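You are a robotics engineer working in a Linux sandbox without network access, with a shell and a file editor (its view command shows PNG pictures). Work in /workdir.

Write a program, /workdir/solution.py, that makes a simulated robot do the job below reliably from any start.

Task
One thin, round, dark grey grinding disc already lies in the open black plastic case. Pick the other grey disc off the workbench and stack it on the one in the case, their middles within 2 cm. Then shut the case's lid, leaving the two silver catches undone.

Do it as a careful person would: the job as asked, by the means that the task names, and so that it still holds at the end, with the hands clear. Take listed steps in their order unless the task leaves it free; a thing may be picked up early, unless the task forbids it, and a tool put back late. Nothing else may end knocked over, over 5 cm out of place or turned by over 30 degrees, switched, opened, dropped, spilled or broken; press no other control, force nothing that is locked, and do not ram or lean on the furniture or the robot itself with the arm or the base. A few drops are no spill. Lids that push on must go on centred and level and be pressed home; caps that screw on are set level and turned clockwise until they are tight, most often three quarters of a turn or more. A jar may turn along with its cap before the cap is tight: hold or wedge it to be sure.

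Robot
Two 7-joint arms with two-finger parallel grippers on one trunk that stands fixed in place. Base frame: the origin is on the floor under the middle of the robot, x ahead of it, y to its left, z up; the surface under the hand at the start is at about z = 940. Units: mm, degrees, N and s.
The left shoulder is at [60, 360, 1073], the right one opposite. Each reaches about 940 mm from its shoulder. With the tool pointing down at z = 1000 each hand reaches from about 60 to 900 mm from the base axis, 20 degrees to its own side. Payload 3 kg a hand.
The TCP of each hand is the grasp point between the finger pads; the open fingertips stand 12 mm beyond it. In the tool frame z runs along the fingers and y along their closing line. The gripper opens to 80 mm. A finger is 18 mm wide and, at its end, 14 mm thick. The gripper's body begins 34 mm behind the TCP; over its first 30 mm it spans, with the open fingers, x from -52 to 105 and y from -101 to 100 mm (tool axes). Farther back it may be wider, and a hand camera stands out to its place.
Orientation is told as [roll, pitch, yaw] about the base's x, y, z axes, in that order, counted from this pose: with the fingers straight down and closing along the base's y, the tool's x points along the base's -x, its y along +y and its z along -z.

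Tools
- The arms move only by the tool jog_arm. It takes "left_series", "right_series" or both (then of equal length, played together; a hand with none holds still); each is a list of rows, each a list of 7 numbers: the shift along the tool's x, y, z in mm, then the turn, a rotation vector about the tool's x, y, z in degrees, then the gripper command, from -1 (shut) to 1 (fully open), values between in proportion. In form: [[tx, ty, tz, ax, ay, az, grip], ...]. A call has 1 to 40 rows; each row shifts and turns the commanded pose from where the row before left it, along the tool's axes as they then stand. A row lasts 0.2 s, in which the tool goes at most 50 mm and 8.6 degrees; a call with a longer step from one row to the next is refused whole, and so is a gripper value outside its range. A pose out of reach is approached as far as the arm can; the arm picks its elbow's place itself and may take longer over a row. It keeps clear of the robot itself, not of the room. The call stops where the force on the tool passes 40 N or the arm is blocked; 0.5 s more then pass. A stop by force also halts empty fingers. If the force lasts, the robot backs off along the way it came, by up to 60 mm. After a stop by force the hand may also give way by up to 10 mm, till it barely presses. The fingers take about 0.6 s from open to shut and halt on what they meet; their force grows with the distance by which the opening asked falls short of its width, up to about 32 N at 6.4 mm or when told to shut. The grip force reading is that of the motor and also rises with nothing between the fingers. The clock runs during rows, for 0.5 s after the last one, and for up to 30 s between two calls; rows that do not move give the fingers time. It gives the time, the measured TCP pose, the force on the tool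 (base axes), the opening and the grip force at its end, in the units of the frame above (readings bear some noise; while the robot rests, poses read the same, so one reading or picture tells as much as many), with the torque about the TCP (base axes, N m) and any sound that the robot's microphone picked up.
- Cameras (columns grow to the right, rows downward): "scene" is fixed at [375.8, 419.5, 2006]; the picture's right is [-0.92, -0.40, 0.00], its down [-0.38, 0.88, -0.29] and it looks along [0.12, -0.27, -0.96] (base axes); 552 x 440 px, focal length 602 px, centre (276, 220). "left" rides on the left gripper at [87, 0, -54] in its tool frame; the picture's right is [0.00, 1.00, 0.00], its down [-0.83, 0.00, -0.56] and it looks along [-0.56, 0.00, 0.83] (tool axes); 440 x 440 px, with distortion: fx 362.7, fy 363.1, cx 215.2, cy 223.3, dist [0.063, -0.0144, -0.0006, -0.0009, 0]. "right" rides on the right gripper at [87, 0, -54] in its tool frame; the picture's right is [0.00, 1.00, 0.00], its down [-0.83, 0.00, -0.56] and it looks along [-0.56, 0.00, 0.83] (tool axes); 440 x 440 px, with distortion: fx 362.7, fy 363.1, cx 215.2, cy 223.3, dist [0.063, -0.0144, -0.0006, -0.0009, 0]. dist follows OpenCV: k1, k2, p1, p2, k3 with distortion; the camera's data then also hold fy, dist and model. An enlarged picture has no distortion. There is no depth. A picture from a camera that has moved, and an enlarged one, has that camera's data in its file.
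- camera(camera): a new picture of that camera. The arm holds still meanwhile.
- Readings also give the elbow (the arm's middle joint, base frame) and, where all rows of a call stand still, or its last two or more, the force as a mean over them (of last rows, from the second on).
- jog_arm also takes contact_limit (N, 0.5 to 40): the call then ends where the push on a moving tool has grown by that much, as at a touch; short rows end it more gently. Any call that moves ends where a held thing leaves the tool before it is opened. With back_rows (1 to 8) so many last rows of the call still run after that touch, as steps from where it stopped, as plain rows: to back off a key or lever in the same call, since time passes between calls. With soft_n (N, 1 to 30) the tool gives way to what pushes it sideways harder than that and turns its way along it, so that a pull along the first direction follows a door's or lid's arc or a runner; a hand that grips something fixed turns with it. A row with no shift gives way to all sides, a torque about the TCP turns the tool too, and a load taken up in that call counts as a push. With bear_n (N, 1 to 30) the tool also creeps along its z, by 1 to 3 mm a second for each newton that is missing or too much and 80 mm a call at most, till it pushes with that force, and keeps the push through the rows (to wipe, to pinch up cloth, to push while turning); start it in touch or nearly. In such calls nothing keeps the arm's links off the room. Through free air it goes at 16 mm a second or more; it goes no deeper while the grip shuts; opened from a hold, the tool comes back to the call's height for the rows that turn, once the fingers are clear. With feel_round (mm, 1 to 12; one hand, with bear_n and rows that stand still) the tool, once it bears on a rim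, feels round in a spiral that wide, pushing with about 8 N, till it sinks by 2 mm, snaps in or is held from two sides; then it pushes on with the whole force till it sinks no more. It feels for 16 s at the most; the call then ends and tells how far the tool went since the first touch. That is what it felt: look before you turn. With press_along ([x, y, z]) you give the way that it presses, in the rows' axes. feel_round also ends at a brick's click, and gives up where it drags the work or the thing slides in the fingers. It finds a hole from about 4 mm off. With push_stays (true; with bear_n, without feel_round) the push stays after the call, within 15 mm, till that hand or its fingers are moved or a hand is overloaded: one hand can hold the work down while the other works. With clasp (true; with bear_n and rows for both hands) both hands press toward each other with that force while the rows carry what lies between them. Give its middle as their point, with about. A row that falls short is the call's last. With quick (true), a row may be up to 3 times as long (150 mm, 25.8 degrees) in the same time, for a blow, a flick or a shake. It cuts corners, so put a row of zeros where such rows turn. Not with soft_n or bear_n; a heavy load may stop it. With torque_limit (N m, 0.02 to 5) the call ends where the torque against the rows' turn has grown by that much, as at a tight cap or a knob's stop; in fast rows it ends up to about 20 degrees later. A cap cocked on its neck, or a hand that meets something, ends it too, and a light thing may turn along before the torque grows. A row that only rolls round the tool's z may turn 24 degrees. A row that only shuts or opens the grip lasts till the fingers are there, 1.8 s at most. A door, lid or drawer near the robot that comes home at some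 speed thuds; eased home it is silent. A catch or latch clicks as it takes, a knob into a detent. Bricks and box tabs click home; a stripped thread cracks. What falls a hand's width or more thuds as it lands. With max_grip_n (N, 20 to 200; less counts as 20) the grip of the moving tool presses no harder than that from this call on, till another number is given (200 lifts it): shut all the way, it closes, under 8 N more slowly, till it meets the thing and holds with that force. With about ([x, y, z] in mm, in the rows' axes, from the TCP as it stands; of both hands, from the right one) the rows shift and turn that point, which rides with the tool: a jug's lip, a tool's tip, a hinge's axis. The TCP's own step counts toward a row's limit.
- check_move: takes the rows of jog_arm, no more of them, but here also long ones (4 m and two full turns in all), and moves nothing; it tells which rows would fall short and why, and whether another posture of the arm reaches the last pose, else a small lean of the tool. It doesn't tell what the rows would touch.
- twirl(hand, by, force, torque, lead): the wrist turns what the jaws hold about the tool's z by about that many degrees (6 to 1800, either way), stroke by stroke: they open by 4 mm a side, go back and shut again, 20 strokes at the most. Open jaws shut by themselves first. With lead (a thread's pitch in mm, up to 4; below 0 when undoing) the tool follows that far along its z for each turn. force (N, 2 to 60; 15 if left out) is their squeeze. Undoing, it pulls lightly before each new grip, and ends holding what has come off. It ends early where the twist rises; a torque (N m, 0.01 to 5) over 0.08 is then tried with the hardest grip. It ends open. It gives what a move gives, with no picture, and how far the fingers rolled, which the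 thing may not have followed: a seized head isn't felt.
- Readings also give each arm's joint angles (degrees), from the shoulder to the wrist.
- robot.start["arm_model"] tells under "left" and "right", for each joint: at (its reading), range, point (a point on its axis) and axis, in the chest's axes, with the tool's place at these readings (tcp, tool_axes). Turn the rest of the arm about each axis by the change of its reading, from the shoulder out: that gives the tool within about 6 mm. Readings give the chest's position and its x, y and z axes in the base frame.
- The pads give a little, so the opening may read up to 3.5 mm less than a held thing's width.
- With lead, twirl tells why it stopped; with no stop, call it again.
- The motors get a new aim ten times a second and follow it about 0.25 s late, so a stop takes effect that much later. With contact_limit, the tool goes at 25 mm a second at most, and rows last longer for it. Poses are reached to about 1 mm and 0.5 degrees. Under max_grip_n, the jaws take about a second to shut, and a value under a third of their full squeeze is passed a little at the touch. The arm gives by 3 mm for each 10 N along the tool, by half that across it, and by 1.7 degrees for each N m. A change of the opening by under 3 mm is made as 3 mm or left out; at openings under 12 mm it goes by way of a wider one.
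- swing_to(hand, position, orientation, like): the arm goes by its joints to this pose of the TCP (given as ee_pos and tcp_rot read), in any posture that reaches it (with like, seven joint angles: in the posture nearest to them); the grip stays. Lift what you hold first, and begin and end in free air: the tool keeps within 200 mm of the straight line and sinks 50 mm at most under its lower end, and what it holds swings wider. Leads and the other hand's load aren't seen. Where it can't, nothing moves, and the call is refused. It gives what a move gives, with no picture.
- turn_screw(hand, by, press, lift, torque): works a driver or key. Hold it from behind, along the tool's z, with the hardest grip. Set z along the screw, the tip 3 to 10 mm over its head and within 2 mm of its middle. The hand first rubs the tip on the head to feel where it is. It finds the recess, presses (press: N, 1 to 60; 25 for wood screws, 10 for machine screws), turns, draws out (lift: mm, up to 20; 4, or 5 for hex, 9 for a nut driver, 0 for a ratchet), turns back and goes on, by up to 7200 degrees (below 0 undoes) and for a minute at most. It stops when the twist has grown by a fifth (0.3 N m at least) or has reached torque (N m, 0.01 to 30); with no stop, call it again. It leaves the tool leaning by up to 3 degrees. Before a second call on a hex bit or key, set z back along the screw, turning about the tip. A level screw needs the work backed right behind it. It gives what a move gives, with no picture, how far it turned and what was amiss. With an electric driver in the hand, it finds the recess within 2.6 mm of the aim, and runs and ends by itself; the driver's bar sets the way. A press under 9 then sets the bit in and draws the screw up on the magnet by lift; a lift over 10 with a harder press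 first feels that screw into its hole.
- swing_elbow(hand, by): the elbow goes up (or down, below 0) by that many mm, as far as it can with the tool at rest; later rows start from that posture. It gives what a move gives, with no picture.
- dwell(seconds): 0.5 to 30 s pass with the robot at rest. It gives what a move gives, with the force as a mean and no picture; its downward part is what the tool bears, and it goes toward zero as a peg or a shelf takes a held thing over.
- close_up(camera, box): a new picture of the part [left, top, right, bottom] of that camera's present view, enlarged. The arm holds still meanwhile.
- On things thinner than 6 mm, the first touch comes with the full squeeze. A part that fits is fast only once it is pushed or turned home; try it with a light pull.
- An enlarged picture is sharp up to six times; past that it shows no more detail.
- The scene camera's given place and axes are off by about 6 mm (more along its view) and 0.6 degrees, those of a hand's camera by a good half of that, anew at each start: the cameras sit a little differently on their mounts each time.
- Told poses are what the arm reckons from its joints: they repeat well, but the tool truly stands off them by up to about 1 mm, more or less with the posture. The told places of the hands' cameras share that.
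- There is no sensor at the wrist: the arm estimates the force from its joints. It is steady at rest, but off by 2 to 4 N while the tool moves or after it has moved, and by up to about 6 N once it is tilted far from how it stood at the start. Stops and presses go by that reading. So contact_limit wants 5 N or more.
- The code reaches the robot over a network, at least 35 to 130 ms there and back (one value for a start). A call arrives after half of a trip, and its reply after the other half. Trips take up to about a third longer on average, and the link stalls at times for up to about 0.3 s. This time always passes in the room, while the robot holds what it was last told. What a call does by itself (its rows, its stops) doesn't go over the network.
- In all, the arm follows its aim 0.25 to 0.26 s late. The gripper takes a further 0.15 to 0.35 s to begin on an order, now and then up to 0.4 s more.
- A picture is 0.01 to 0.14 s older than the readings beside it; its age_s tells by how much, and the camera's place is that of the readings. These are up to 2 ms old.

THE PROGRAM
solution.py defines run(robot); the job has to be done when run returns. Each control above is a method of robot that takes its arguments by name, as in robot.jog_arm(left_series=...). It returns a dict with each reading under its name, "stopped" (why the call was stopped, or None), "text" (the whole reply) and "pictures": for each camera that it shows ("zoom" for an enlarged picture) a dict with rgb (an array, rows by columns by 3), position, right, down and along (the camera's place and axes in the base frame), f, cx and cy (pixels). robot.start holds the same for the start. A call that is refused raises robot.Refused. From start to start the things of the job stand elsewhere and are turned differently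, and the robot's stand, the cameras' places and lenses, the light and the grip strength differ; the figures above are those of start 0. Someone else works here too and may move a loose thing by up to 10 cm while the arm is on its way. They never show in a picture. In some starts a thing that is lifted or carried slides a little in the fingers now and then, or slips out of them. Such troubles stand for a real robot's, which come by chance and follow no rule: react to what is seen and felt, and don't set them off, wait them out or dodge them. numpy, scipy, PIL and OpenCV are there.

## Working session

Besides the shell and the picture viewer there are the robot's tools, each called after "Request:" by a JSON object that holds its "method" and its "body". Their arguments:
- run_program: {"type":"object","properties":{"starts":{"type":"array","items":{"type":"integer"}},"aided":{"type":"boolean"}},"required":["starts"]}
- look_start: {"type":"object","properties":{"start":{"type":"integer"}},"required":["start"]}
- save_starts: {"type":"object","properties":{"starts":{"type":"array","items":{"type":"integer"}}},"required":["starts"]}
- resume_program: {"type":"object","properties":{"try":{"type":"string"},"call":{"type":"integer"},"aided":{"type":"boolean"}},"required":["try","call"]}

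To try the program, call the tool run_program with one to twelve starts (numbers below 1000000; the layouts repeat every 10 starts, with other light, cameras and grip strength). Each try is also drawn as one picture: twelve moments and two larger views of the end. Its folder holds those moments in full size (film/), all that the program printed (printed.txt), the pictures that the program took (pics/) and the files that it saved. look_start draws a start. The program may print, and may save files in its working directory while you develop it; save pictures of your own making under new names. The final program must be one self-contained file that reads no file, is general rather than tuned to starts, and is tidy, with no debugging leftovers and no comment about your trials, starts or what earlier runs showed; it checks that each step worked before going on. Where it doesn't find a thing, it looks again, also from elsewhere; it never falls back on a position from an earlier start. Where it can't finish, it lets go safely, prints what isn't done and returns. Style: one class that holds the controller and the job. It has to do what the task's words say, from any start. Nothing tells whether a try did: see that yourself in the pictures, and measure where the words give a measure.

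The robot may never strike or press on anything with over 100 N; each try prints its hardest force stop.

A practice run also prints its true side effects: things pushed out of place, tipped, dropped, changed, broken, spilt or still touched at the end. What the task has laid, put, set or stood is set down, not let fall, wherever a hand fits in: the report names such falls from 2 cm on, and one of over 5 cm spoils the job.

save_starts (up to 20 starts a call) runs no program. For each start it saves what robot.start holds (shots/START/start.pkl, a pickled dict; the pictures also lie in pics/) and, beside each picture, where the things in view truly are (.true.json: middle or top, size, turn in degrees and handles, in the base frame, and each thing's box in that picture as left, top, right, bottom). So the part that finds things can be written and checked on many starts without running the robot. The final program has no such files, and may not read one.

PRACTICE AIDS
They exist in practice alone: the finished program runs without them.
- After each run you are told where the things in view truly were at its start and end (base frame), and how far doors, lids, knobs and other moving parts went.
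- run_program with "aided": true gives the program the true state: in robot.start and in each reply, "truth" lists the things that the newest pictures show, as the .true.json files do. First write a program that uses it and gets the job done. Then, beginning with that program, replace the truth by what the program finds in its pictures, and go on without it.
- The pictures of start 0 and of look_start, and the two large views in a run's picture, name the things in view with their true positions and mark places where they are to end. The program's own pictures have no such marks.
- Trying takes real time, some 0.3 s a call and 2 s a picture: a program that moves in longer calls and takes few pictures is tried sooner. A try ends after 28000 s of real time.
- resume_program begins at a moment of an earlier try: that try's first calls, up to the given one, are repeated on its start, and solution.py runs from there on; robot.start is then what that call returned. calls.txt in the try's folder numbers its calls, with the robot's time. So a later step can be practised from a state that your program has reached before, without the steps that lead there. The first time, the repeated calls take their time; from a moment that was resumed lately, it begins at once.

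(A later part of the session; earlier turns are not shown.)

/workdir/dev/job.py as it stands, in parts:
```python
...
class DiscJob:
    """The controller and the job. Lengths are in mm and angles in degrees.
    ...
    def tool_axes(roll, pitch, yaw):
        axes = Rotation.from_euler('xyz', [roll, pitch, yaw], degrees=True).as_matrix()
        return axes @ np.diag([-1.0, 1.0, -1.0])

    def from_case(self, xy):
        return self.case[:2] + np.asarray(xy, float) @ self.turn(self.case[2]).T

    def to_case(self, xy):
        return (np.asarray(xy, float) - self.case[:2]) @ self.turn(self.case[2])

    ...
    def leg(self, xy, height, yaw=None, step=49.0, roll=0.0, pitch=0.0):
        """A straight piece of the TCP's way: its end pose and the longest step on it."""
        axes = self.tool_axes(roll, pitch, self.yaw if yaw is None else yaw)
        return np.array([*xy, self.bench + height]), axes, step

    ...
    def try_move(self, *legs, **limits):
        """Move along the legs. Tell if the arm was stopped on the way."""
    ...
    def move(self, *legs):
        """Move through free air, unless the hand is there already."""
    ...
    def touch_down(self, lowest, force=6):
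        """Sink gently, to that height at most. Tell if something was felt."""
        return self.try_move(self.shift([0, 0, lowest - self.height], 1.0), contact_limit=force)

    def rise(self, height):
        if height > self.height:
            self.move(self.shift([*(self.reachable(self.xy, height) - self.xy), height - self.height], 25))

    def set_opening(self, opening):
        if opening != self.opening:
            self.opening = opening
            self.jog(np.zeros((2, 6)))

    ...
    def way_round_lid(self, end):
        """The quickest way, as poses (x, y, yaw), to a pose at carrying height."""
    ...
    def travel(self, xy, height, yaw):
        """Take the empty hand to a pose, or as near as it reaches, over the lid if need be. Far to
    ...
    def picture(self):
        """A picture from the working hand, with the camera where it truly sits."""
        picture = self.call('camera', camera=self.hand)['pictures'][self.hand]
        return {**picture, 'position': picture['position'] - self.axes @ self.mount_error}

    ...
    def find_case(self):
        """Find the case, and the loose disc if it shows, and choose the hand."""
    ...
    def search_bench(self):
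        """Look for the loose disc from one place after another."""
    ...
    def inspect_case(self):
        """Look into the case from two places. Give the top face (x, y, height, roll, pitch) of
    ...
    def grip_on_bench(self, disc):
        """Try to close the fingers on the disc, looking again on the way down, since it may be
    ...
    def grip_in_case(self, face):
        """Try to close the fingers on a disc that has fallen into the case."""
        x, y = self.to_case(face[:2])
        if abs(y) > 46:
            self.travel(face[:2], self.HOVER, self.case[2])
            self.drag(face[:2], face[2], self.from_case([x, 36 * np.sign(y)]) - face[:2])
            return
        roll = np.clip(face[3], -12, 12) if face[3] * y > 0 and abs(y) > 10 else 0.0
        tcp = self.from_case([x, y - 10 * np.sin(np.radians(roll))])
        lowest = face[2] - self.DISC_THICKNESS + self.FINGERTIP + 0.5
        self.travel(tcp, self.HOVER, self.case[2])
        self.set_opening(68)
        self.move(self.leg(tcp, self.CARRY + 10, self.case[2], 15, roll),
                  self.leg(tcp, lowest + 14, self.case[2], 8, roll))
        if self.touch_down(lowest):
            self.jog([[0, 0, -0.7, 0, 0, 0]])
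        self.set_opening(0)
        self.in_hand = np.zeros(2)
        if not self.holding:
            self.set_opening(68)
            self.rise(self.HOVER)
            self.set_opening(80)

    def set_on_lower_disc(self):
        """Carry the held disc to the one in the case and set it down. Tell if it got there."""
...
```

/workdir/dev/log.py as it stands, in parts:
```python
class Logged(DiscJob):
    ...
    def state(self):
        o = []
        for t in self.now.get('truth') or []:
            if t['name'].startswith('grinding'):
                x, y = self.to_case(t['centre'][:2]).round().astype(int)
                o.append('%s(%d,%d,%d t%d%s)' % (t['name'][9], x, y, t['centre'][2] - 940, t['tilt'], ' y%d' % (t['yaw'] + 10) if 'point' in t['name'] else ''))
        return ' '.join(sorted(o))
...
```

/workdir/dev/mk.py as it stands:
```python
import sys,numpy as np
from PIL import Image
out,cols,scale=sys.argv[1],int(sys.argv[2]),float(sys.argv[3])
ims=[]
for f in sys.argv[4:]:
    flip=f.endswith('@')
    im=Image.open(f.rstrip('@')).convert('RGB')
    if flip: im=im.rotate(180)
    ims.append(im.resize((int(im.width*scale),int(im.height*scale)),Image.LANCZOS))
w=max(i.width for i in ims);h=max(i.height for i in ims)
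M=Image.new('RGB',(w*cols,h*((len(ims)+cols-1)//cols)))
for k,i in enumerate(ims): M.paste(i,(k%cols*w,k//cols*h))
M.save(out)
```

```bash
cd /workdir && P=runs/022_start205/pics; python dev/mk.py v.png 4 0.9 $P/036_left.png $P/038_left.png $P/040_left.png $P/054_left.png $P/056_left.png $P/073_left.png $P/075_left.png $P/090_left.png
```

```text
(no output)
```

View /workdir/v.png

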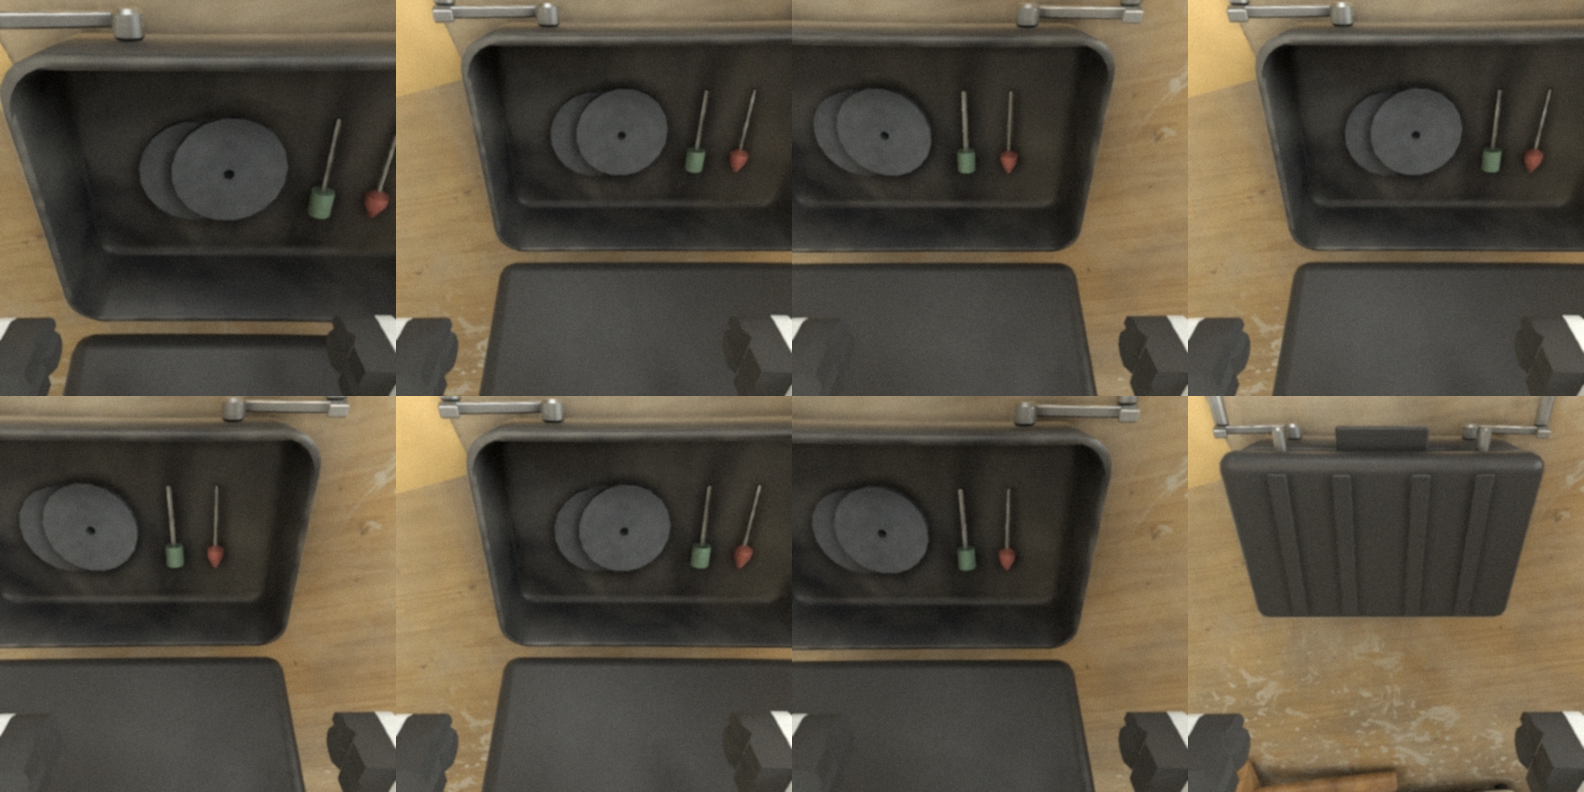

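```bash
cd /workdir && cat dev/job.py dev/log.py > solution.py
```

```text
(no output)
```

Request:
{"method": "run_program", "body": {"starts": [205,200], "aided": true}}

```text
start 205: the program ran to its end; ended at 96 s after 59 calls; force stops 0; side effects: none; picture: runs/023_start205/film.png
truly, at the start (base frame, mm): grinding disc middle [713.0, 404.0, 942.0], turned 140.0 degrees; grinding disc middle [445.0, 145.0, 946.0], turned 180.0 degrees; bit case lid middle [550.0, 167.0, 1054.0], turned to 110.0 degrees (shut 0.0, open 110.0); left catch of the bit case middle [394.0, 298.0, 970.0], turned to 70.0 degrees (shut 0.0, open 70.0); grinding point middle [459.0, 244.0, 951.0], turned -10.0 degrees; right catch of the bit case middle [358.0, 98.0, 970.0], turned to 70.0 degrees (shut 0.0, open 70.0); grinding point middle [454.0, 215.0, 951.0], turned -10.0 degrees; bit case middle [450.0, 185.0, 967.0], turned -100.0 degrees; brown paper middle [362.0, -30.0, 941.0], its own corners [[396.0, 73.0, 940.0], [311.0, 66.0, 940.0], [328.0, -133.0, 940.0], [413.0, -126.0, 940.0]], 100% lying open
truly, at the end (base frame, mm): grinding disc middle [446.0, 144.0, 951.0], turned 142.0 degrees; bit case lid middle [450.0, 185.0, 1009.0], turned to -0.0 degrees (shut 0.0, open 110.0); bit case middle [450.0, 185.0, 967.0], turned -100.0 degrees; right catch of the bit case middle [358.0, 98.0, 970.0], turned to 70.0 degrees (shut 0.0, open 70.0); left catch of the bit case middle [394.0, 298.0, 970.0], turned to 70.0 degrees (shut 0.0, open 70.0); brown paper middle [362.0, -30.0, 941.0], its own corners [[396.0, 73.0, 940.0], [311.0, 66.0, 940.0], [328.0, -133.0, 940.0], [413.0, -126.0, 940.0]], 100% lying open; rag middle [521.0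, -247.0, 954.0], its own corners [[530.0, -226.0, 941.0], [438.0, -197.0, 941.0], [527.0, -355.0, 941.0], [650.0, -260.0, 941.0]], 27% lying open
truly, parts that move: bit case lid turns from 0 (shut) to 110 (open) degrees: 110 at the start, -0 to 110 on the way, -0 at the end; left catch of the bit case turns from 0 (shut) to 70 (open) degrees: 70 at the start, 70 to 70 on the way, 70 at the end; right catch of the bit case turns from 0 (shut) to 70 (open) degrees: 70 at the start, 70 to 70 on the way, 70 at the end; radio volume knob turns from 0 (shut) to 270 (open) degrees: 0 at the start, 0 to 0 on the way, 0 at the end; radio tuning knob turns from 0 (shut) to 270 (open) degrees: 0 at the start, 0 to 0 on the way, 0 at the end
calib True [ 1.5  0.2 -6.8] case [449.  185.1  -9.7] lower [443.8 146. ]
bench [231. 280.] -> [222. 261.] 
bench [222. 261.] -> [221. 261.] HELD [-0.3  0.8] yaw -9
  t 40.0 at [130. 241.] 76.4  the held thing left the tool; the comma
bench [194. 255.] -> [194. 256.] HELD [-1.3  0.9] yaw -9
insp [  2.8 -40.8  14.    0.    0. ] low [  2.8 -40.8] d(3,-40,6 t0) d(4,-41,11 t0) p(0,30,11 t0 y0) p(0,60,11 t0 y0)
Done: the disc is stacked and the lid is shut.

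start 200: the program ran to its end; ended at 167 s after 113 calls; force stops 0; side effects: none; picture: runs/023_start200/film.png
truly, at the start (base frame, mm): grinding disc middle [660.0, 464.0, 942.0], turned 163.0 degrees; grinding disc middle [495.0, 95.0, 946.0], turned 180.0 degrees; bit case lid middle [599.0, 117.0, 1054.0], turned to 110.0 degrees (shut 0.0, open 110.0); right catch of the bit case middle [408.0, 48.0, 970.0], turned to 70.0 degrees (shut 0.0, open 70.0); brown paper middle [412.0, -80.0, 941.0], its own corners [[446.0, 23.0, 940.0], [361.0, 16.0, 940.0], [378.0, -183.0, 940.0], [463.0, -176.0, 940.0]], 100% lying open; left catch of the bit case middle [444.0, 248.0, 970.0], turned to 70.0 degrees (shut 0.0, open 70.0); bit case middle [500.0, 135.0, 967.0], turned -100.0 degrees; grinding point middle [504.0, 165.0, 951.0], turned -10.0 degrees
truly, at the end (base frame, mm): grinding disc middle [498.0, 97.0, 951.0], turned 161.0 degrees; bit case lid middle [499.0, 132.0, 1009.0], turned to -0.0 degrees (shut 0.0, open 110.0); bit case middle [500.0, 131.0, 967.0], turned -100.0 degrees; right catch of the bit case middle [408.0, 44.0, 970.0], turned to 70.0 degrees (shut 0.0, open 70.0); left catch of the bit case middle [443.0, 245.0, 970.0], turned to 70.0 degrees (shut 0.0, open 70.0); brown paper middle [412.0, -80.0, 941.0], its own corners [[446.0, 23.0, 940.0], [361.0, 16.0, 940.0], [378.0, -183.0, 940.0], [463.0, -176.0, 940.0]], 100% lying open; rag middle [571.0, -297.0, 954.0], its own corners [[580.0, -276.0, 941.0], [488.0, -247.0, 941.0], [577.0, -405.0, 941.0], [700.0, -310.0, 941.0]], 27% lying open
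truly, parts that move: bit case lid turns from 0 (shut) to 110 (open) degrees: 110 at the start, -0 to 110 on the way, -0 at the end; right catch of the bit case turns from 0 (shut) to 70 (open) degrees: 70 at the start, 70 to 70 on the way, 70 at the end; left catch of the bit case turns from 0 (shut) to 70 (open) degrees: 70 at the start, 70 to 70 on the way, 70 at the end; radio volume knob turns from 0 (shut) to 270 (open) degrees: 0 at the start, 0 to 0 on the way, 0 at the end; radio tuning knob turns from 0 (shut) to 270 (open) degrees: 0 at the start, 0 to 0 on the way, 0 at the end
calib True [-3.3  2.  -4.7] case [501.  133.6 -10.1] lower [496.8  94.1]
bench [105. 355.] -> [ 99. 354.] HELD [-1.1  0.6] yaw -10
  t 38.9 at [  4. -41.] 62.5  the held thing left the tool; the comma
insp [  4.4 -43.1  14.    0.    0. ] low [  4.4 -43.1] d(1,-39,6 t0) d(3,-43,11 t0) p(-3,31,11 t0 y0) p(-3,61,11 t0 y0)
incase False 114.6 80.1
insp [  4.7 -44.4  14.    0.    0. ] low [  4.7 -44.4] d(1,-41,6 t0) d(3,-44,11 t0) p(-2,30,11 t0 y0) p(-3,60,11 t0 y0)
incase False 114.7 80.1
insp [  4.5 -45.7  14.    0.    0. ] low [  4.5 -45.7] d(1,-42,6 t0) d(3,-46,11 t0) p(-2,59,11 t0 y0) p(-3,28,11 t0 y0)
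incase False 115.5 80.1
insp [  4.5 -46.6  14.    0.    0. ] low [  4.5 -46.6] d(2,-43,6 t0) d(3,-47,11 t0) p(-2,58,11 t0 y0) p(-3,27,11 t0 y0)
drag [ 2. 10.] d(2,-43,6 t0) d(3,-47,11 t0) p(-2,58,11 t0 y0) p(-3,27,11 t0 y0) => d(0,-41,6 t0) d(3,-37,11 t0) p(-2,58,11 t0 y0) p(-3,27,11 t0 y0)
incase False 110.4 80.1
insp [  5.4 -36.8  14.    0.    0. ] low [  5.4 -36.8] d(0,-41,6 t0) d(3,-37,11 t0) p(-2,58,11 t0 y0) p(-3,27,11 t0 y0)
incase True 21.8 58.0
insp [  5.4 -37.   14.    0.    0. ] low [  5.4 -37. ] d(1,-41,6 t0) d(3,-37,11 t0) p(-2,58,11 t0 y0) p(-3,27,11 t0 y0)
Done: the disc is stacked and the lid is shut.
```

```bash
cd /workdir && sed -n 22,60p runs/023_start200/calls.txt | tr '\n' ';'; echo; cut -c1-100 runs/022_start200/calls.txt | tr '\n' ';' | sed 's/ s / /g'; ls runs/023_start200/pics | grep png | tr '\n' ' '; echo; ls runs/022_start200/pics | grep png | tr '\n' ' '
```

```text
22 28.3 s camera;23 30.0 s jog_arm;24 33.6 s jog_arm;25 35.5 s jog_arm;26 35.6 s camera;27 38.9 s jog_arm;28 40.1 s jog_arm;29 41.7 s jog_arm;30 41.8 s camera;31 43.1 s jog_arm;32 43.3 s camera;33 44.7 s jog_arm;34 44.8 s camera;35 46.5 s jog_arm;36 47.9 s jog_arm;37 50.2 s jog_arm;38 52.1 s jog_arm;39 52.9 s jog_arm;40 54.6 s jog_arm;41 56.2 s jog_arm;42 57.6 s jog_arm;43 59.0 s jog_arm;44 60.2 s jog_arm;45 60.3 s camera;46 61.7 s jog_arm;47 61.7 s camera;48 63.4 s jog_arm;49 64.6 s jog_arm;50 67.0 s jog_arm;51 69.1 s jog_arm;52 69.8 s jog_arm;53 71.6 s jog_arm;54 73.4 s jog_arm;55 74.8 s jog_arm;56 76.3 s jog_arm;57 77.6 s jog_arm;58 77.7 s camera;59 79.1 s jog_arm;60 79.2 s camera;
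1 1.8 jog_arm;2 1.9 camera;3 3.3 camera;4 3.7 close_up;5 6.5 jog_arm;6 8.8 jog_arm;7 8.9 camera;8 10.0 jog_arm;9 12.3 jog_arm;10 13.9 jog_arm;11 14.0 camera;12 15.1 jog_arm;13 17.3 jog_arm;14 17.4 camera;15 20.9 swing_to;16 22.3 swing_to;17 25.0 jog_arm;18 27.1 swing_to;19 28.9 jog_arm;20 28.9 camera;21 31.8 jog_arm;22 31.9 camera;23 33.6 jog_arm;24 37.2 jog_arm;25 39.1 jog_arm;26 39.2 camera;27 40.9 jog_arm;28 41.9 jog_arm;29 43.5 jog_arm;30 43.5 camera;31 44.8 jog_arm;32 44.9 camera;33 47.0 jog_arm;34 47.1 camera;35 48.9 jog_arm;36 52.0 jog_arm;37 53.9 jog_arm;38 54.0 camera;39 57.5 jog_arm;40 58.5 jog_arm;41 60.1 jog_arm;42 60.2 camera;43 61.5 jog_arm;44 61.6 camera;45 63.0 jog_arm;46 63.1 camera;47 72.3 jog_arm;48 73.7 jog_arm;49 76.1 jog_arm;50 79.8 jog_arm;51 80.5 jog_arm;52 82.3 jog_arm;53 83.9 jog_arm;54 85.3 jog_arm;55 86.7 jog_arm;56 87.9 jog_arm;57 88.0 camera;58 89.5 jog_arm;59 89.7 camera;60 99.0 jog_arm;61 100.1 jog_arm;62 102.5 jog_arm;63 104.5 jog_arm;64 105.3 jog_arm;65 106.8 jog_arm;66 108.6 jog_arm;67 110.0 jog_arm;68 111.4 jog_arm;69 112.6 jog_arm;70 112.7 camera;71 114.1 jog_arm;72 114.2 camera;73 122.8 jog_arm;74 124.2 jog_arm;75 126.6 jog_arm;76 128.7 jog_arm;77 129.5 jog_arm;78 131.1 jog_arm;79 132.7 jog_arm;80 134.1 jog_arm;81 135.5 jog_arm;82 136.8 jog_arm;83 136.9 camera;84 138.2 jog_arm;85 138.3 camera;86 147.7 jog_arm;87 149.1 jog_arm;88 151.5 jog_arm;89 153.5 jog_arm;90 154.4 jog_arm;91 156.2 jog_arm;92 157.8 jog_arm;93 159.2 jog_arm;94 160.6 jog_arm;95 161.8 jog_arm;96 161.8 camera;97 163.2 jog_arm;98 163.3 camera;99 172.4 jog_arm;100 173.5 jog_arm;101 175.9 jog_arm;102 178.2 jog_arm;103 178.9 jog_arm;104 180.6 jog_arm;105 182.3 jog_arm;106 183.8 jog_arm;107 184.9 jog_arm;108 186.1 jog_arm;109 186.2 camera;110 187.7 jog_arm;111 187.8 camera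;112 197.3 jog_arm;113 198.7 jog_arm;114 201.1 jog_arm;115 204.6 jog_arm;116 206.5 jog_arm;117 208.1 jog_arm;118 210.8 jog_arm;119 211.6 jog_arm;120 213.0 jog_arm;121 214.4 jog_arm;122 215.8 jog_arm;123 217.0 jog_arm;124 217.1 camera;125 218.5 jog_arm;126 218.6 camera;127 220.0 jog_arm;128 220.1 camera;129 223.1 jog_arm;130 225.1 jog_arm;131 227.1 jog_arm;132 236.1 jog_arm;133 238.2 jog_arm;134 242.8 jog_arm;135 244.8 jog_arm;136 246.3 jog_arm;137 247.1 jog_arm;138 247.2 camera;000_left.png 000_right.png 000_scene.png 002_scene.png 003_scene.png 004_zoom.png 007_left.png 012_left.png 016_left.png 024_left.png 026_left.png 031_left.png 036_left.png 038_left.png 041_left.png 054_left.png 057_left.png 070_left.png 073_left.png 086_left.png 089_left.png 099_left.png 101_left.png 103_left.png 119_left.png 122_left.png 124_left.png 138_left.png 
000_left.png 000_right.png 000_scene.png 002_scene.png 003_scene.png 004_zoom.png 008_left.png 013_left.png 016_left.png 024_left.png 026_left.png 032_left.png 036_left.png 039_left.png 041_left.png 046_left.png 051_left.png 053_left.png 056_left.png 070_left.png 072_left.png 086_left.png 088_left.png 102_left.png 104_left.png 117_left.png 119_left.png 132_left.png 134_left.png 149_left.png 151_left.png 154_left.png 165_left.png 
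```

```bash
cd /workdir && cat dev/job.py > solution.py && cat >> solution.py <<'EOF'


class T(DiscJob):
    def call(self, control, **a):
        rep = super().call(control, **a)
        print(control, self.to_case(self.xy).round(1), round(self.height, 1), 'F', rep.get('left_ft_force'), 'w', rep.get('left_gripper_width'), (rep.get('stopped') or '')[:90])
        return rep
    def run(self):
        self.case = np.array([501., 133.6, -10.1]); self.mount_error = np.array([-3.3, 2., -4.7])
        self.lower_disc = self.from_case([4.4, -43.1]); self.carried = True
        face = np.array([*self.lower_disc, 14, 0, 0])
        self.travel(face[:2], self.HOVER, self.case[2])
        self.set_opening(68)
        self.move(self.leg(face[:2], self.CARRY + 10, self.case[2], 15))
        for h in (70, 60, 50, 45, 40, 36, 32, 28, 25, 22):
            self.move(self.leg(face[:2], h, self.case[2], 8))
            if h in (60, 40, 22): self.picture()
        self.set_opening(0)
        self.picture()


def run(robot):
    T(robot).run()
EOF
```

```text
(no output)
```

Request:
{"method": "resume_program", "body": {"try": "023_start200", "call": 34, "aided": true}}

```text
start 200: the program ran to its end; ended at 60 s after 18 calls; force stops 0; side effects: grinding disc is still touched; picture: runs/024_start200/film.png
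truly, at the start (base frame, mm): grinding disc middle [660.0, 464.0, 942.0], turned 163.0 degrees; grinding disc middle [495.0, 95.0, 946.0], turned 180.0 degrees; bit case lid middle [599.0, 117.0, 1054.0], turned to 110.0 degrees (shut 0.0, open 110.0); right catch of the bit case middle [408.0, 48.0, 970.0], turned to 70.0 degrees (shut 0.0, open 70.0); brown paper middle [412.0, -80.0, 941.0], its own corners [[446.0, 23.0, 940.0], [361.0, 16.0, 940.0], [378.0, -183.0, 940.0], [463.0, -176.0, 940.0]], 100% lying open; left catch of the bit case middle [444.0, 248.0, 970.0], turned to 70.0 degrees (shut 0.0, open 70.0); bit case middle [500.0, 135.0, 967.0], turned -100.0 degrees; grinding point middle [504.0, 165.0, 951.0], turned -10.0 degrees
truly, at the end (base frame, mm): grinding disc middle [496.0, 91.0, 952.0], turned 161.0 degrees; bit case lid middle [599.0, 115.0, 1054.0], turned to 110.0 degrees (shut 0.0, open 110.0); bit case middle [500.0, 132.0, 967.0], turned -100.0 degrees; grinding point middle [503.0, 162.0, 951.0], turned -10.0 degrees; right catch of the bit case middle [408.0, 45.0, 970.0], turned to 70.0 degrees (shut 0.0, open 70.0); left catch of the bit case middle [443.0, 245.0, 970.0], turned to 70.0 degrees (shut 0.0, open 70.0); brown paper middle [412.0, -80.0, 941.0], its own corners [[446.0, 23.0, 940.0], [361.0, 16.0, 940.0], [378.0, -183.0, 940.0], [463.0, -176.0, 940.0]], 100% lying open; rag middle [571.0, -297.0, 954.0], its own corners [[580.0, -276.0, 941.0], [488.0, -247.0, 941.0], [577.0, -405.0, 941.0], [700.0, -310.0, 941.0]], 27% lying open
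truly, parts that move: bit case lid turns from 0 (shut) to 110 (open) degrees: 110 at the start, 110 to 110 on the way, 110 at the end; right catch of the bit case turns from 0 (shut) to 70 (open) degrees: 70 at the start, 70 to 70 on the way, 70 at the end; left catch of the bit case turns from 0 (shut) to 70 (open) degrees: 70 at the start, 70 to 70 on the way, 70 at the end
jog_arm [  4.3 -43.6] 114.3 F [1.5, 0.8, -2.2] w 80.1 
jog_arm [  4.3 -43.5] 114.6 F [1.6, 0.9, -2.2] w 68.0 
jog_arm [  4.7 -43.5] 86.2 F [0.1, 0.9, -1.2] w 68.0 
jog_arm [  4.4 -42.7] 70.0 F [0.3, 0.8, 0.5] w 68.0 
jog_arm [  4.5 -43.3] 60.3 F [0.3, 2.6, -0.4] w 68.0 
camera [  4.5 -43.3] 60.3 F None w None 
jog_arm [  4.6 -43.3] 49.7 F [-0.5, 1.2, -2.0] w 68.0 
jog_arm [  4.5 -43.4] 44.9 F [0.0, 0.9, -1.3] w 68.0 
jog_arm [  4.2 -42.9] 40.4 F [0.9, 1.2, -0.6] w 68.0 
camera [  4.2 -42.9] 40.4 F None w None 
jog_arm [  3.6 -42.9] 36.0 F [0.5, 1.2, 0.4] w 67.8 
jog_arm [  5.2 -42.5] 33.3 F [1.3, 2.3, 5.0] w 67.5 
jog_arm [  4.2 -43. ] 26.7 F [1.6, 2.0, 0.6] w 67.8 
jog_arm [  4.3 -43.8] 24.5 F [2.0, 2.3, 0.0] w 67.8 
jog_arm [  5.1 -43.1] 22.3 F [1.1, 0.0, 0.2] w 68.0 
camera [  5.1 -43.1] 22.3 F None w None 
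jog_arm [  5.2 -43. ] 22.5 F [1.4, 0.0, 0.1] w 58.0 
camera [  5.2 -43. ] 22.5 F None w None
```

```bash
cd /workdir && cp dev/job.py solution.py && cat runs/022_start205/pics/038_left.json; echo; cat dev/t9.py | head -60; ls runs/*/shots.pkl | wc -l; nproc
```

```text
{"position": [354.7, 155.9, 1162.5], "right": [0.1671, 0.9859, 0.006], "down": [0.8168, -0.1418, 0.5592], "along": [0.5522, -0.0887, -0.829], "f": 362.7, "cx": 215.2, "cy": 223.3, "fy": 363.1, "dist": [0.063, -0.0144, -0.0006, -0.0009, 0], "model": "radial", "age_s": 0.042}
import sys,pickle,numpy as np,cv2,glob
sys.path.insert(0,'dev')
from job import DiscJob
np.set_printoptions(suppress=True,precision=1,linewidth=200)
class R: start={}
for run in sorted(glob.glob('runs/01[347]*')):
    S=pickle.load(open(f'{run}/shots.pkl','rb'))
    I=[s for s in S if s['cam']=='left' and abs(s['pic']['position'][2]-940-54-170)<3][:4]
    for a,b in zip(I[::2],I[1::2]):
        j=DiscJob(R()); j.case=a['case']
        views=[j.view({**s['pic'],'position':np.array(s['pic']['position'])-s['axes']@s['err']},'case') for s in (a,b)]
        face,share=j.fit(views,lambda v:[j.disc_face(*v)],[*a['lower'],9],4)
        print(run[5:],face[2].round(1),round(share,2),[t['centre'] for t in a['truth'] if t['name']=='grinding disc'])
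43
2
```

```bash
cd /workdir && cat > dev/t10.py <<'EOF'
import sys,json,numpy as np,cv2
from PIL import Image
sys.path.insert(0,'dev')
from job import DiscJob
np.set_printoptions(suppress=True,precision=1,linewidth=200)
class R: start={}
def load(p, err):
    d=json.load(open(p+'.json')); d['rgb']=np.array(Image.open(p+'.png').convert('RGB'))
    for k in ('position','right','down','along'): d[k]=np.array(d[k])
    d['position']=d['position']-DiscJob.tool_axes(0,0,-9.7)@err
    return d
P='runs/022_start205/pics/'
class J(DiscJob):
    def travel(self,*a): pass
    def picture(self): return self.q.pop(0)
    def fit(self, views, solids, guess, doubt, units=1.0):
        v,s=super().fit(views, solids, guess, doubt, units)
        print('   fit', self.to_case(np.array(guess[:2])), self.to_case(np.array(guess[2:4])) if len(guess)>3 else '', '->', self.to_case(v[:2]), self.to_case(v[2:4]) if len(v)>3 else '', v[4:] if len(v)>3 else v[2:], round(s,2))
        return v,s
j=J(R()); j.case=np.array([449,185.1,-9.7]); j.lower_disc=np.array([443.8,146.])
for a,b in (('038','040'),('054','056'),('073','075')):
    j.q=[load(P+n+'_left',np.array([1.5,.2,-6.8])) for n in (a,b)]
    f=j.inspect_case()
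    print('upper',j.to_case(f[:2]),f[2:],'lower',j.to_case(j.lower_disc))
EOF
python dev/t10.py
```

```text
   fit [  1.5 -39.4]  -> [  2.2 -40.5]  [7.] 0.61
   fit [  1.5 -39.4] [  3. -18.] -> [ -0.2 -22.7] [ -1.  -22.4] [11.4] 1.0
   fit [ -0.2 -22.7] [ -1.  -22.4] -> [ -0.2 -22. ] [ -1.9 -22.4] [] 1.0
   fit [  1.5 -39.4] [  3. -39.] -> [ -0.3 -22.7] [ -1.  -22.5] [11.3] 0.99
   fit [ -0.3 -22.7] [ -1.  -22.5] -> [  0.4 -22.5] [ -1.9 -22.2] [] 1.0
   fit [  1.5 -39.4] [42. 69.] -> [ -0.2 -22.5] [44.1 83.9] [-9.7] 0.65
   fit [ -0.2 -22.5] [44.1 83.9] -> [ -0.2 -22.5] [44.9 75.6] [-3.5 12.2 14.7] 0.7
   fit [  1.5 -39.4] [  3. -21.] -> [ -0.2 -22.4] [ -1.1 -22.3] [11.9] 0.98
   fit [ -0.2 -22.4] [ -1.1 -22.3] -> [ -0. -22.] [ -1.9 -22.4] [] 1.0
   fit [  1.5 -39.4] [  3. -42.] -> [ -0.2 -22.4] [ -1.  -22.4] [11.7] 0.98
   fit [ -0.2 -22.4] [ -1.  -22.4] -> [ -0.1 -22.6] [ -2.  -22.2] [] 1.0
   fit [  1.5 -39.4] [-6. 69.] -> [ -0.2 -22.5] [-19.6  67.4] [7.4] 0.59
   fit [ -0.2 -22.5] [-19.6  67.4] -> [ -0.2 -22.4] [-20.6  66.1] [13.  17.7  1.5] 0.58
   fit [  1.5 -39.4] [ 11.3 -37.7] -> [ -0.1 -22.6] [ -1.  -22.4] [11.6] 0.99
   fit [ -0.1 -22.6] [ -1.  -22.4] -> [  0.3 -22.6] [ -2.  -22.2] [] 1.0
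   fit [  1.5 -39.4] [ -0.2 -29.6] -> [ -0.3 -22.5] [ -1.2 -22.4] [11.8] 0.99
   fit [ -0.3 -22.5] [ -1.2 -22.4] -> [  0.3 -22.7] [ -1.9 -22.3] [] 1.0
   fit [  1.5 -39.4] [ -8.4 -41.1] -> [ -0.1 -22.4] [ -1.2 -22.4] [11.9] 0.98
   fit [ -0.1 -22.4] [ -1.2 -22.4] -> [ -0.2 -22. ] [ -2.  -22.4] [] 1.0
   fit [  1.5 -39.4] [  3.1 -49.3] -> [ -0.3 -22.5] [ -0.9 -22.3] [11.4] 0.99
   fit [ -0.3 -22.5] [ -0.9 -22.3] -> [  0.2 -22.3] [ -1.9 -22.1] [] 1.0
upper [ -1.9 -22.1] [14.  0.  0.] lower [  0.2 -22.3]
   fit [  0.2 -22.3]  -> [ -1.2 -22.6]  [12.3] 1.0
upper [ -1.2 -22.6] [14.  0.  0.] lower [ -1.2 -22.6]
   fit [ -1.2 -22.6]  -> [ -1.  -23.1]  [12.3] 1.0
upper [ -1.  -23.1] [14.  0.  0.] lower [ -1.  -23.1]
```

```bash
cd /workdir && sed -i "s/01\[347\]\*/0[12][34789]*/" dev/t9.py && timeout 550 python dev/t9.py 2>&1 | cut -c1-110 | awk '{print $1,$2,$3}' | tr '\n' ';'
```

```text
013_start100 13.1 1.0;014_start120 14.7 1.0;014_start121 13.1 1.0;014_start122 13.0 1.0;014_start123 13.5 1.0;014_start124 13.4 1.0;014_start125 13.9 1.0;014_start126 12.2 1.0;014_start128 13.0 1.0;014_start129 13.2 1.0;017_start127 6.3 1.0;017_start127 6.9 1.0;018_start127 9.0 0.0;018_start127 8.2 1.0;018_start131 9.0 0.0;018_start131 8.8 1.0;019_start140 9.0 0.0;019_start140 8.2 0.76;019_start141 9.0 0.0;019_start141 7.2 1.0;019_start142 9.0 0.0;019_start142 7.6 1.0;019_start143 9.0 0.0;019_start143 9.0 1.0;019_start144 9.0 0.0;019_start144 7.6 1.0;019_start145 9.0 0.0;019_start145 8.1 1.0;019_start146 9.0 0.0;019_start146 8.2 1.0;019_start147 9.0 0.0;019_start147 8.3 1.0;019_start148 9.0 0.0;019_start148 7.7 1.0;019_start149 9.0 0.0;019_start149 8.3 1.0;023_start200 9.0 0.0;023_start200 13.3 1.0;023_start205 9.0 0.0;023_start205 12.4 1.0;Traceback (most recent;File "/workdir/dev/t9.py", line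;S=pickle.load(open(f'{run}/shots.pkl','rb'))  ;~~~~^^^^^^^^^^^^^^^^^^^^^^^^^  ;FileNotFoundError: [Errno 2];
```

```bash
cd /workdir && cat dev/job.py > solution.py && cat >> solution.py <<'EOF'


class T(DiscJob):
    def call(self, control, **a):
        rep = super().call(control, **a)
        print(control, self.to_case(self.xy).round(1), round(self.height, 1), 'F', rep.get('left_ft_force'), 'w', rep.get('left_gripper_width'), (rep.get('stopped') or '')[:90])
        return rep
    def set_opening(self, o):
        super().set_opening(o)
        if o == 0: self.picture()
    def run(self):
        self.case = np.array([449,185.1,-9.7]); self.mount_error = np.array([1.5,.2,-6.8])
        self.lower_disc = self.from_case([0.2, -22.3]); self.carried = True
        face = np.array([*self.from_case([-1.9, -22.1]), 14, 0, 0])
        self.grip_in_case(face)
        if self.holding: self.set_on_lower_disc()


def run(robot):
    T(robot).run()
EOF
```

```text
(no output)
```

Request:
{"method": "resume_program", "body": {"try": "022_start205", "call": 34, "aided": true}}

```text
start 205: the program ran to its end; ended at 62 s after 10 calls; force stops 0; side effects: none; picture: runs/025_start205/film.png
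truly, at the start (base frame, mm): grinding disc middle [713.0, 404.0, 942.0], turned 140.0 degrees; grinding disc middle [445.0, 145.0, 946.0], turned 180.0 degrees; bit case lid middle [550.0, 167.0, 1054.0], turned to 110.0 degrees (shut 0.0, open 110.0); left catch of the bit case middle [394.0, 298.0, 970.0], turned to 70.0 degrees (shut 0.0, open 70.0); grinding point middle [459.0, 244.0, 951.0], turned -10.0 degrees; right catch of the bit case middle [358.0, 98.0, 970.0], turned to 70.0 degrees (shut 0.0, open 70.0); grinding point middle [454.0, 215.0, 951.0], turned -10.0 degrees; bit case middle [450.0, 185.0, 967.0], turned -100.0 degrees; brown paper middle [362.0, -30.0, 941.0], its own corners [[396.0, 73.0, 940.0], [311.0, 66.0, 940.0], [328.0, -133.0, 940.0], [413.0, -126.0, 940.0]], 100% lying open
truly, at the end (base frame, mm): grinding disc middle [445.0, 163.0, 951.0], turned 142.0 degrees; grinding disc middle [445.0, 145.0, 946.0], turned 180.0 degrees; bit case lid middle [550.0, 167.0, 1054.0], turned to 110.0 degrees (shut 0.0, open 110.0); bit case middle [450.0, 185.0, 967.0], turned -100.0 degrees; grinding point middle [454.0, 216.0, 951.0], turned -9.0 degrees; left catch of the bit case middle [394.0, 298.0, 970.0], turned to 70.0 degrees (shut 0.0, open 70.0); brown paper middle [362.0, -30.0, 941.0], its own corners [[396.0, 73.0, 940.0], [311.0, 66.0, 940.0], [328.0, -133.0, 940.0], [413.0, -126.0, 940.0]], 100% lying open; rag middle [521.0, -247.0, 954.0], its own corners [[530.0, -226.0, 941.0], [438.0, -197.0, 941.0], [527.0, -355.0, 941.0], [650.0, -260.0, 941.0]], 27% lying open
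truly, parts that move: bit case lid turns from 0 (shut) to 110 (open) degrees: 110 at the start, 110 to 110 on the way, 110 at the end; left catch of the bit case turns from 0 (shut) to 70 (open) degrees: 70 at the start, 70 to 70 on the way, 70 at the end; right catch of the bit case turns from 0 (shut) to 70 (open) degrees: 70 at the start, 70 to 70 on the way, 70 at the end; radio volume knob turns from 0 (shut) to 270 (open) degrees: 0 at the start, 0 to 0 on the way, 0 at the end; radio tuning knob turns from 0 (shut) to 270 (open) degrees: 0 at the start, 0 to 0 on the way, 0 at the end
jog_arm [ -2.3 -22. ] 114.2 F [-0.4, 1.1, 0.5] w 80.0 
jog_arm [ -2.5 -22.2] 114.6 F [-0.8, 0.9, 0.5] w 67.9 
jog_arm [ -1.8 -22.1] 35.5 F [-0.8, 0.0, 0.9] w 67.9 
jog_arm [ -1.8 -21.9] 26.9 F [-0.2, 0.0, 0.8] w 67.9 stopped in row 13 (left hand): the force on the tool changed by as much as was asked; the 
jog_arm [ -1.9 -21.9] 27.0 F [0.0, 0.1, -0.2] w 67.9 
jog_arm [ -1.8 -21.9] 27.1 F [0.0, 0.0, -0.7] w 0.0 
camera [ -1.8 -21.9] 27.1 F None w None 
jog_arm [ -1.9 -21.9] 27.1 F [-0.2, 0.1, -0.7] w 68.2 
jog_arm [ -2.2 -21.2] 115.6 F [0.7, 0.8, 0.0] w 68.2 
jog_arm [ -2.1 -21.3] 115.4 F [0.6, 0.7, 0.2] w 80.0
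```

```bash
cd /workdir && cat dev/ed.py && python - <<'EOF'
import sys; sys.path.insert(0,'dev')
s=open('dev/job.py').read()
s=s.replace("        if abs(y) > 46:\n","        if abs(y) > 42.5:\n")
s=s.replace("        if self.touch_down(lowest):\n","        if self.touch_down(lowest, force=15):\n")
open('dev/job.py','w').write(s)
EOF
cat > dev/gather.py <<'EOF'


class Gather(Logged):
    most = 600
    def run(self):
        import pickle, random
        self.data = []
        rnd = random.Random(int(abs(self.now['pictures']['scene']['position'][0]) * 1000))
        try:
            self.find_case()
            while not self.holding:
                self.loose_disc = self.grip_on_bench(self.loose_disc) if self.loose_disc is not None else self.search_bench()
            way = self.way_round_lid(np.array([*self.from_case([0, -20]), self.case[2]]))
            self.try_move(self.leg(self.xy, self.CARRY), *(self.leg(p[:2], self.CARRY, p[2]) for p in way))
            for n in range(14):
                if self.holding:
                    k = rnd.random()
                    xy = [rnd.uniform(-22, 22), rnd.uniform(-40, 0)] if k < 0.6 else [rnd.uniform(-15, 15), rnd.uniform(-40, 40)]
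                    h = rnd.choice([0, 0, 45, 76])
                    self.try_move(self.leg(self.xy, 42, self.case[2], 15), self.leg(self.from_case(xy), max(h, 42), self.case[2], 20))
                    if h == 0:
                        self.try_move(self.leg(self.xy, 34, step=8)); self.touch_down(17)
                    self.set_opening(68); self.rise(self.HOVER); self.set_opening(80)
                pics, truth = [], []
                for y in (-45, 45):
                    self.travel(self.from_case([0, y]), self.INSPECT, self.case[2]); pics.append(self.picture())
                    truth.append([t for t in self.now['truth'] if t['name'].startswith('grinding') or t['name'] == 'bit case'])
                self.data.append(dict(pics=pics, truth=truth, case=self.case.copy(), lower=self.lower_disc.copy()))
                discs = [t for t in max(truth, key=len) if t['name'] == 'grinding disc']
                if len(discs) == 2:
                    discs.sort(key=lambda t: (round(t['centre'][2] / 2), np.linalg.norm(t['centre'][:2] - self.lower_disc)))
                    self.lower_disc = np.array(discs[0]['centre'][:2])
                up = discs[-1]
                print(n, self.state(), end=' ')
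                if len(discs) == 1 and up['centre'][2] < 948: print('only one'); break
                self.grip_in_case(np.array([*up['centre'][:2], up['centre'][2] - 940 + 2.5, 0, 0]))
        finally:
            pickle.dump(self.data, open('pairs.pkl', 'wb'))


def run(robot):
    Gather(robot).run()
EOF
cat dev/job.py dev/log.py dev/gather.py > solution.py; python - <<'EOF'
import pickle
S=pickle.load(open('/workdir/runs/023_start205/shots.pkl','rb'))
print([t for t in S[-3]['truth'] if t['name'].startswith('grinding')][:2])
EOF
```

```text
class Ed:
    def __init__(s,p): s.p=p; s.s=open(p).read()
    def rep(s,a,b):
        assert s.s.count(a)==1,(a,s.s.count(a)); s.s=s.s.replace(a,b)
    def between(s,a,b,new):
        i=s.s.index(a); k=s.s.index(b,i); s.s=s.s[:i]+new+s.s[k:]
    def save(s): open(s.p,'w').write(s.s)
[{'name': 'grinding disc', 'centre': [446.0, 144.0, 951.0], 'size': [60.0, 60.0, 5.0], 'yaw': 142.0, 'tilt': 0, 'foot_top_z': [949.0, 954.0]}, {'name': 'grinding disc', 'centre': [445.0, 145.0, 946.0], 'size': [60.0, 60.0, 5.0], 'yaw': 180.0, 'tilt': 0, 'foot_top_z': [944.0, 949.0]}]
```

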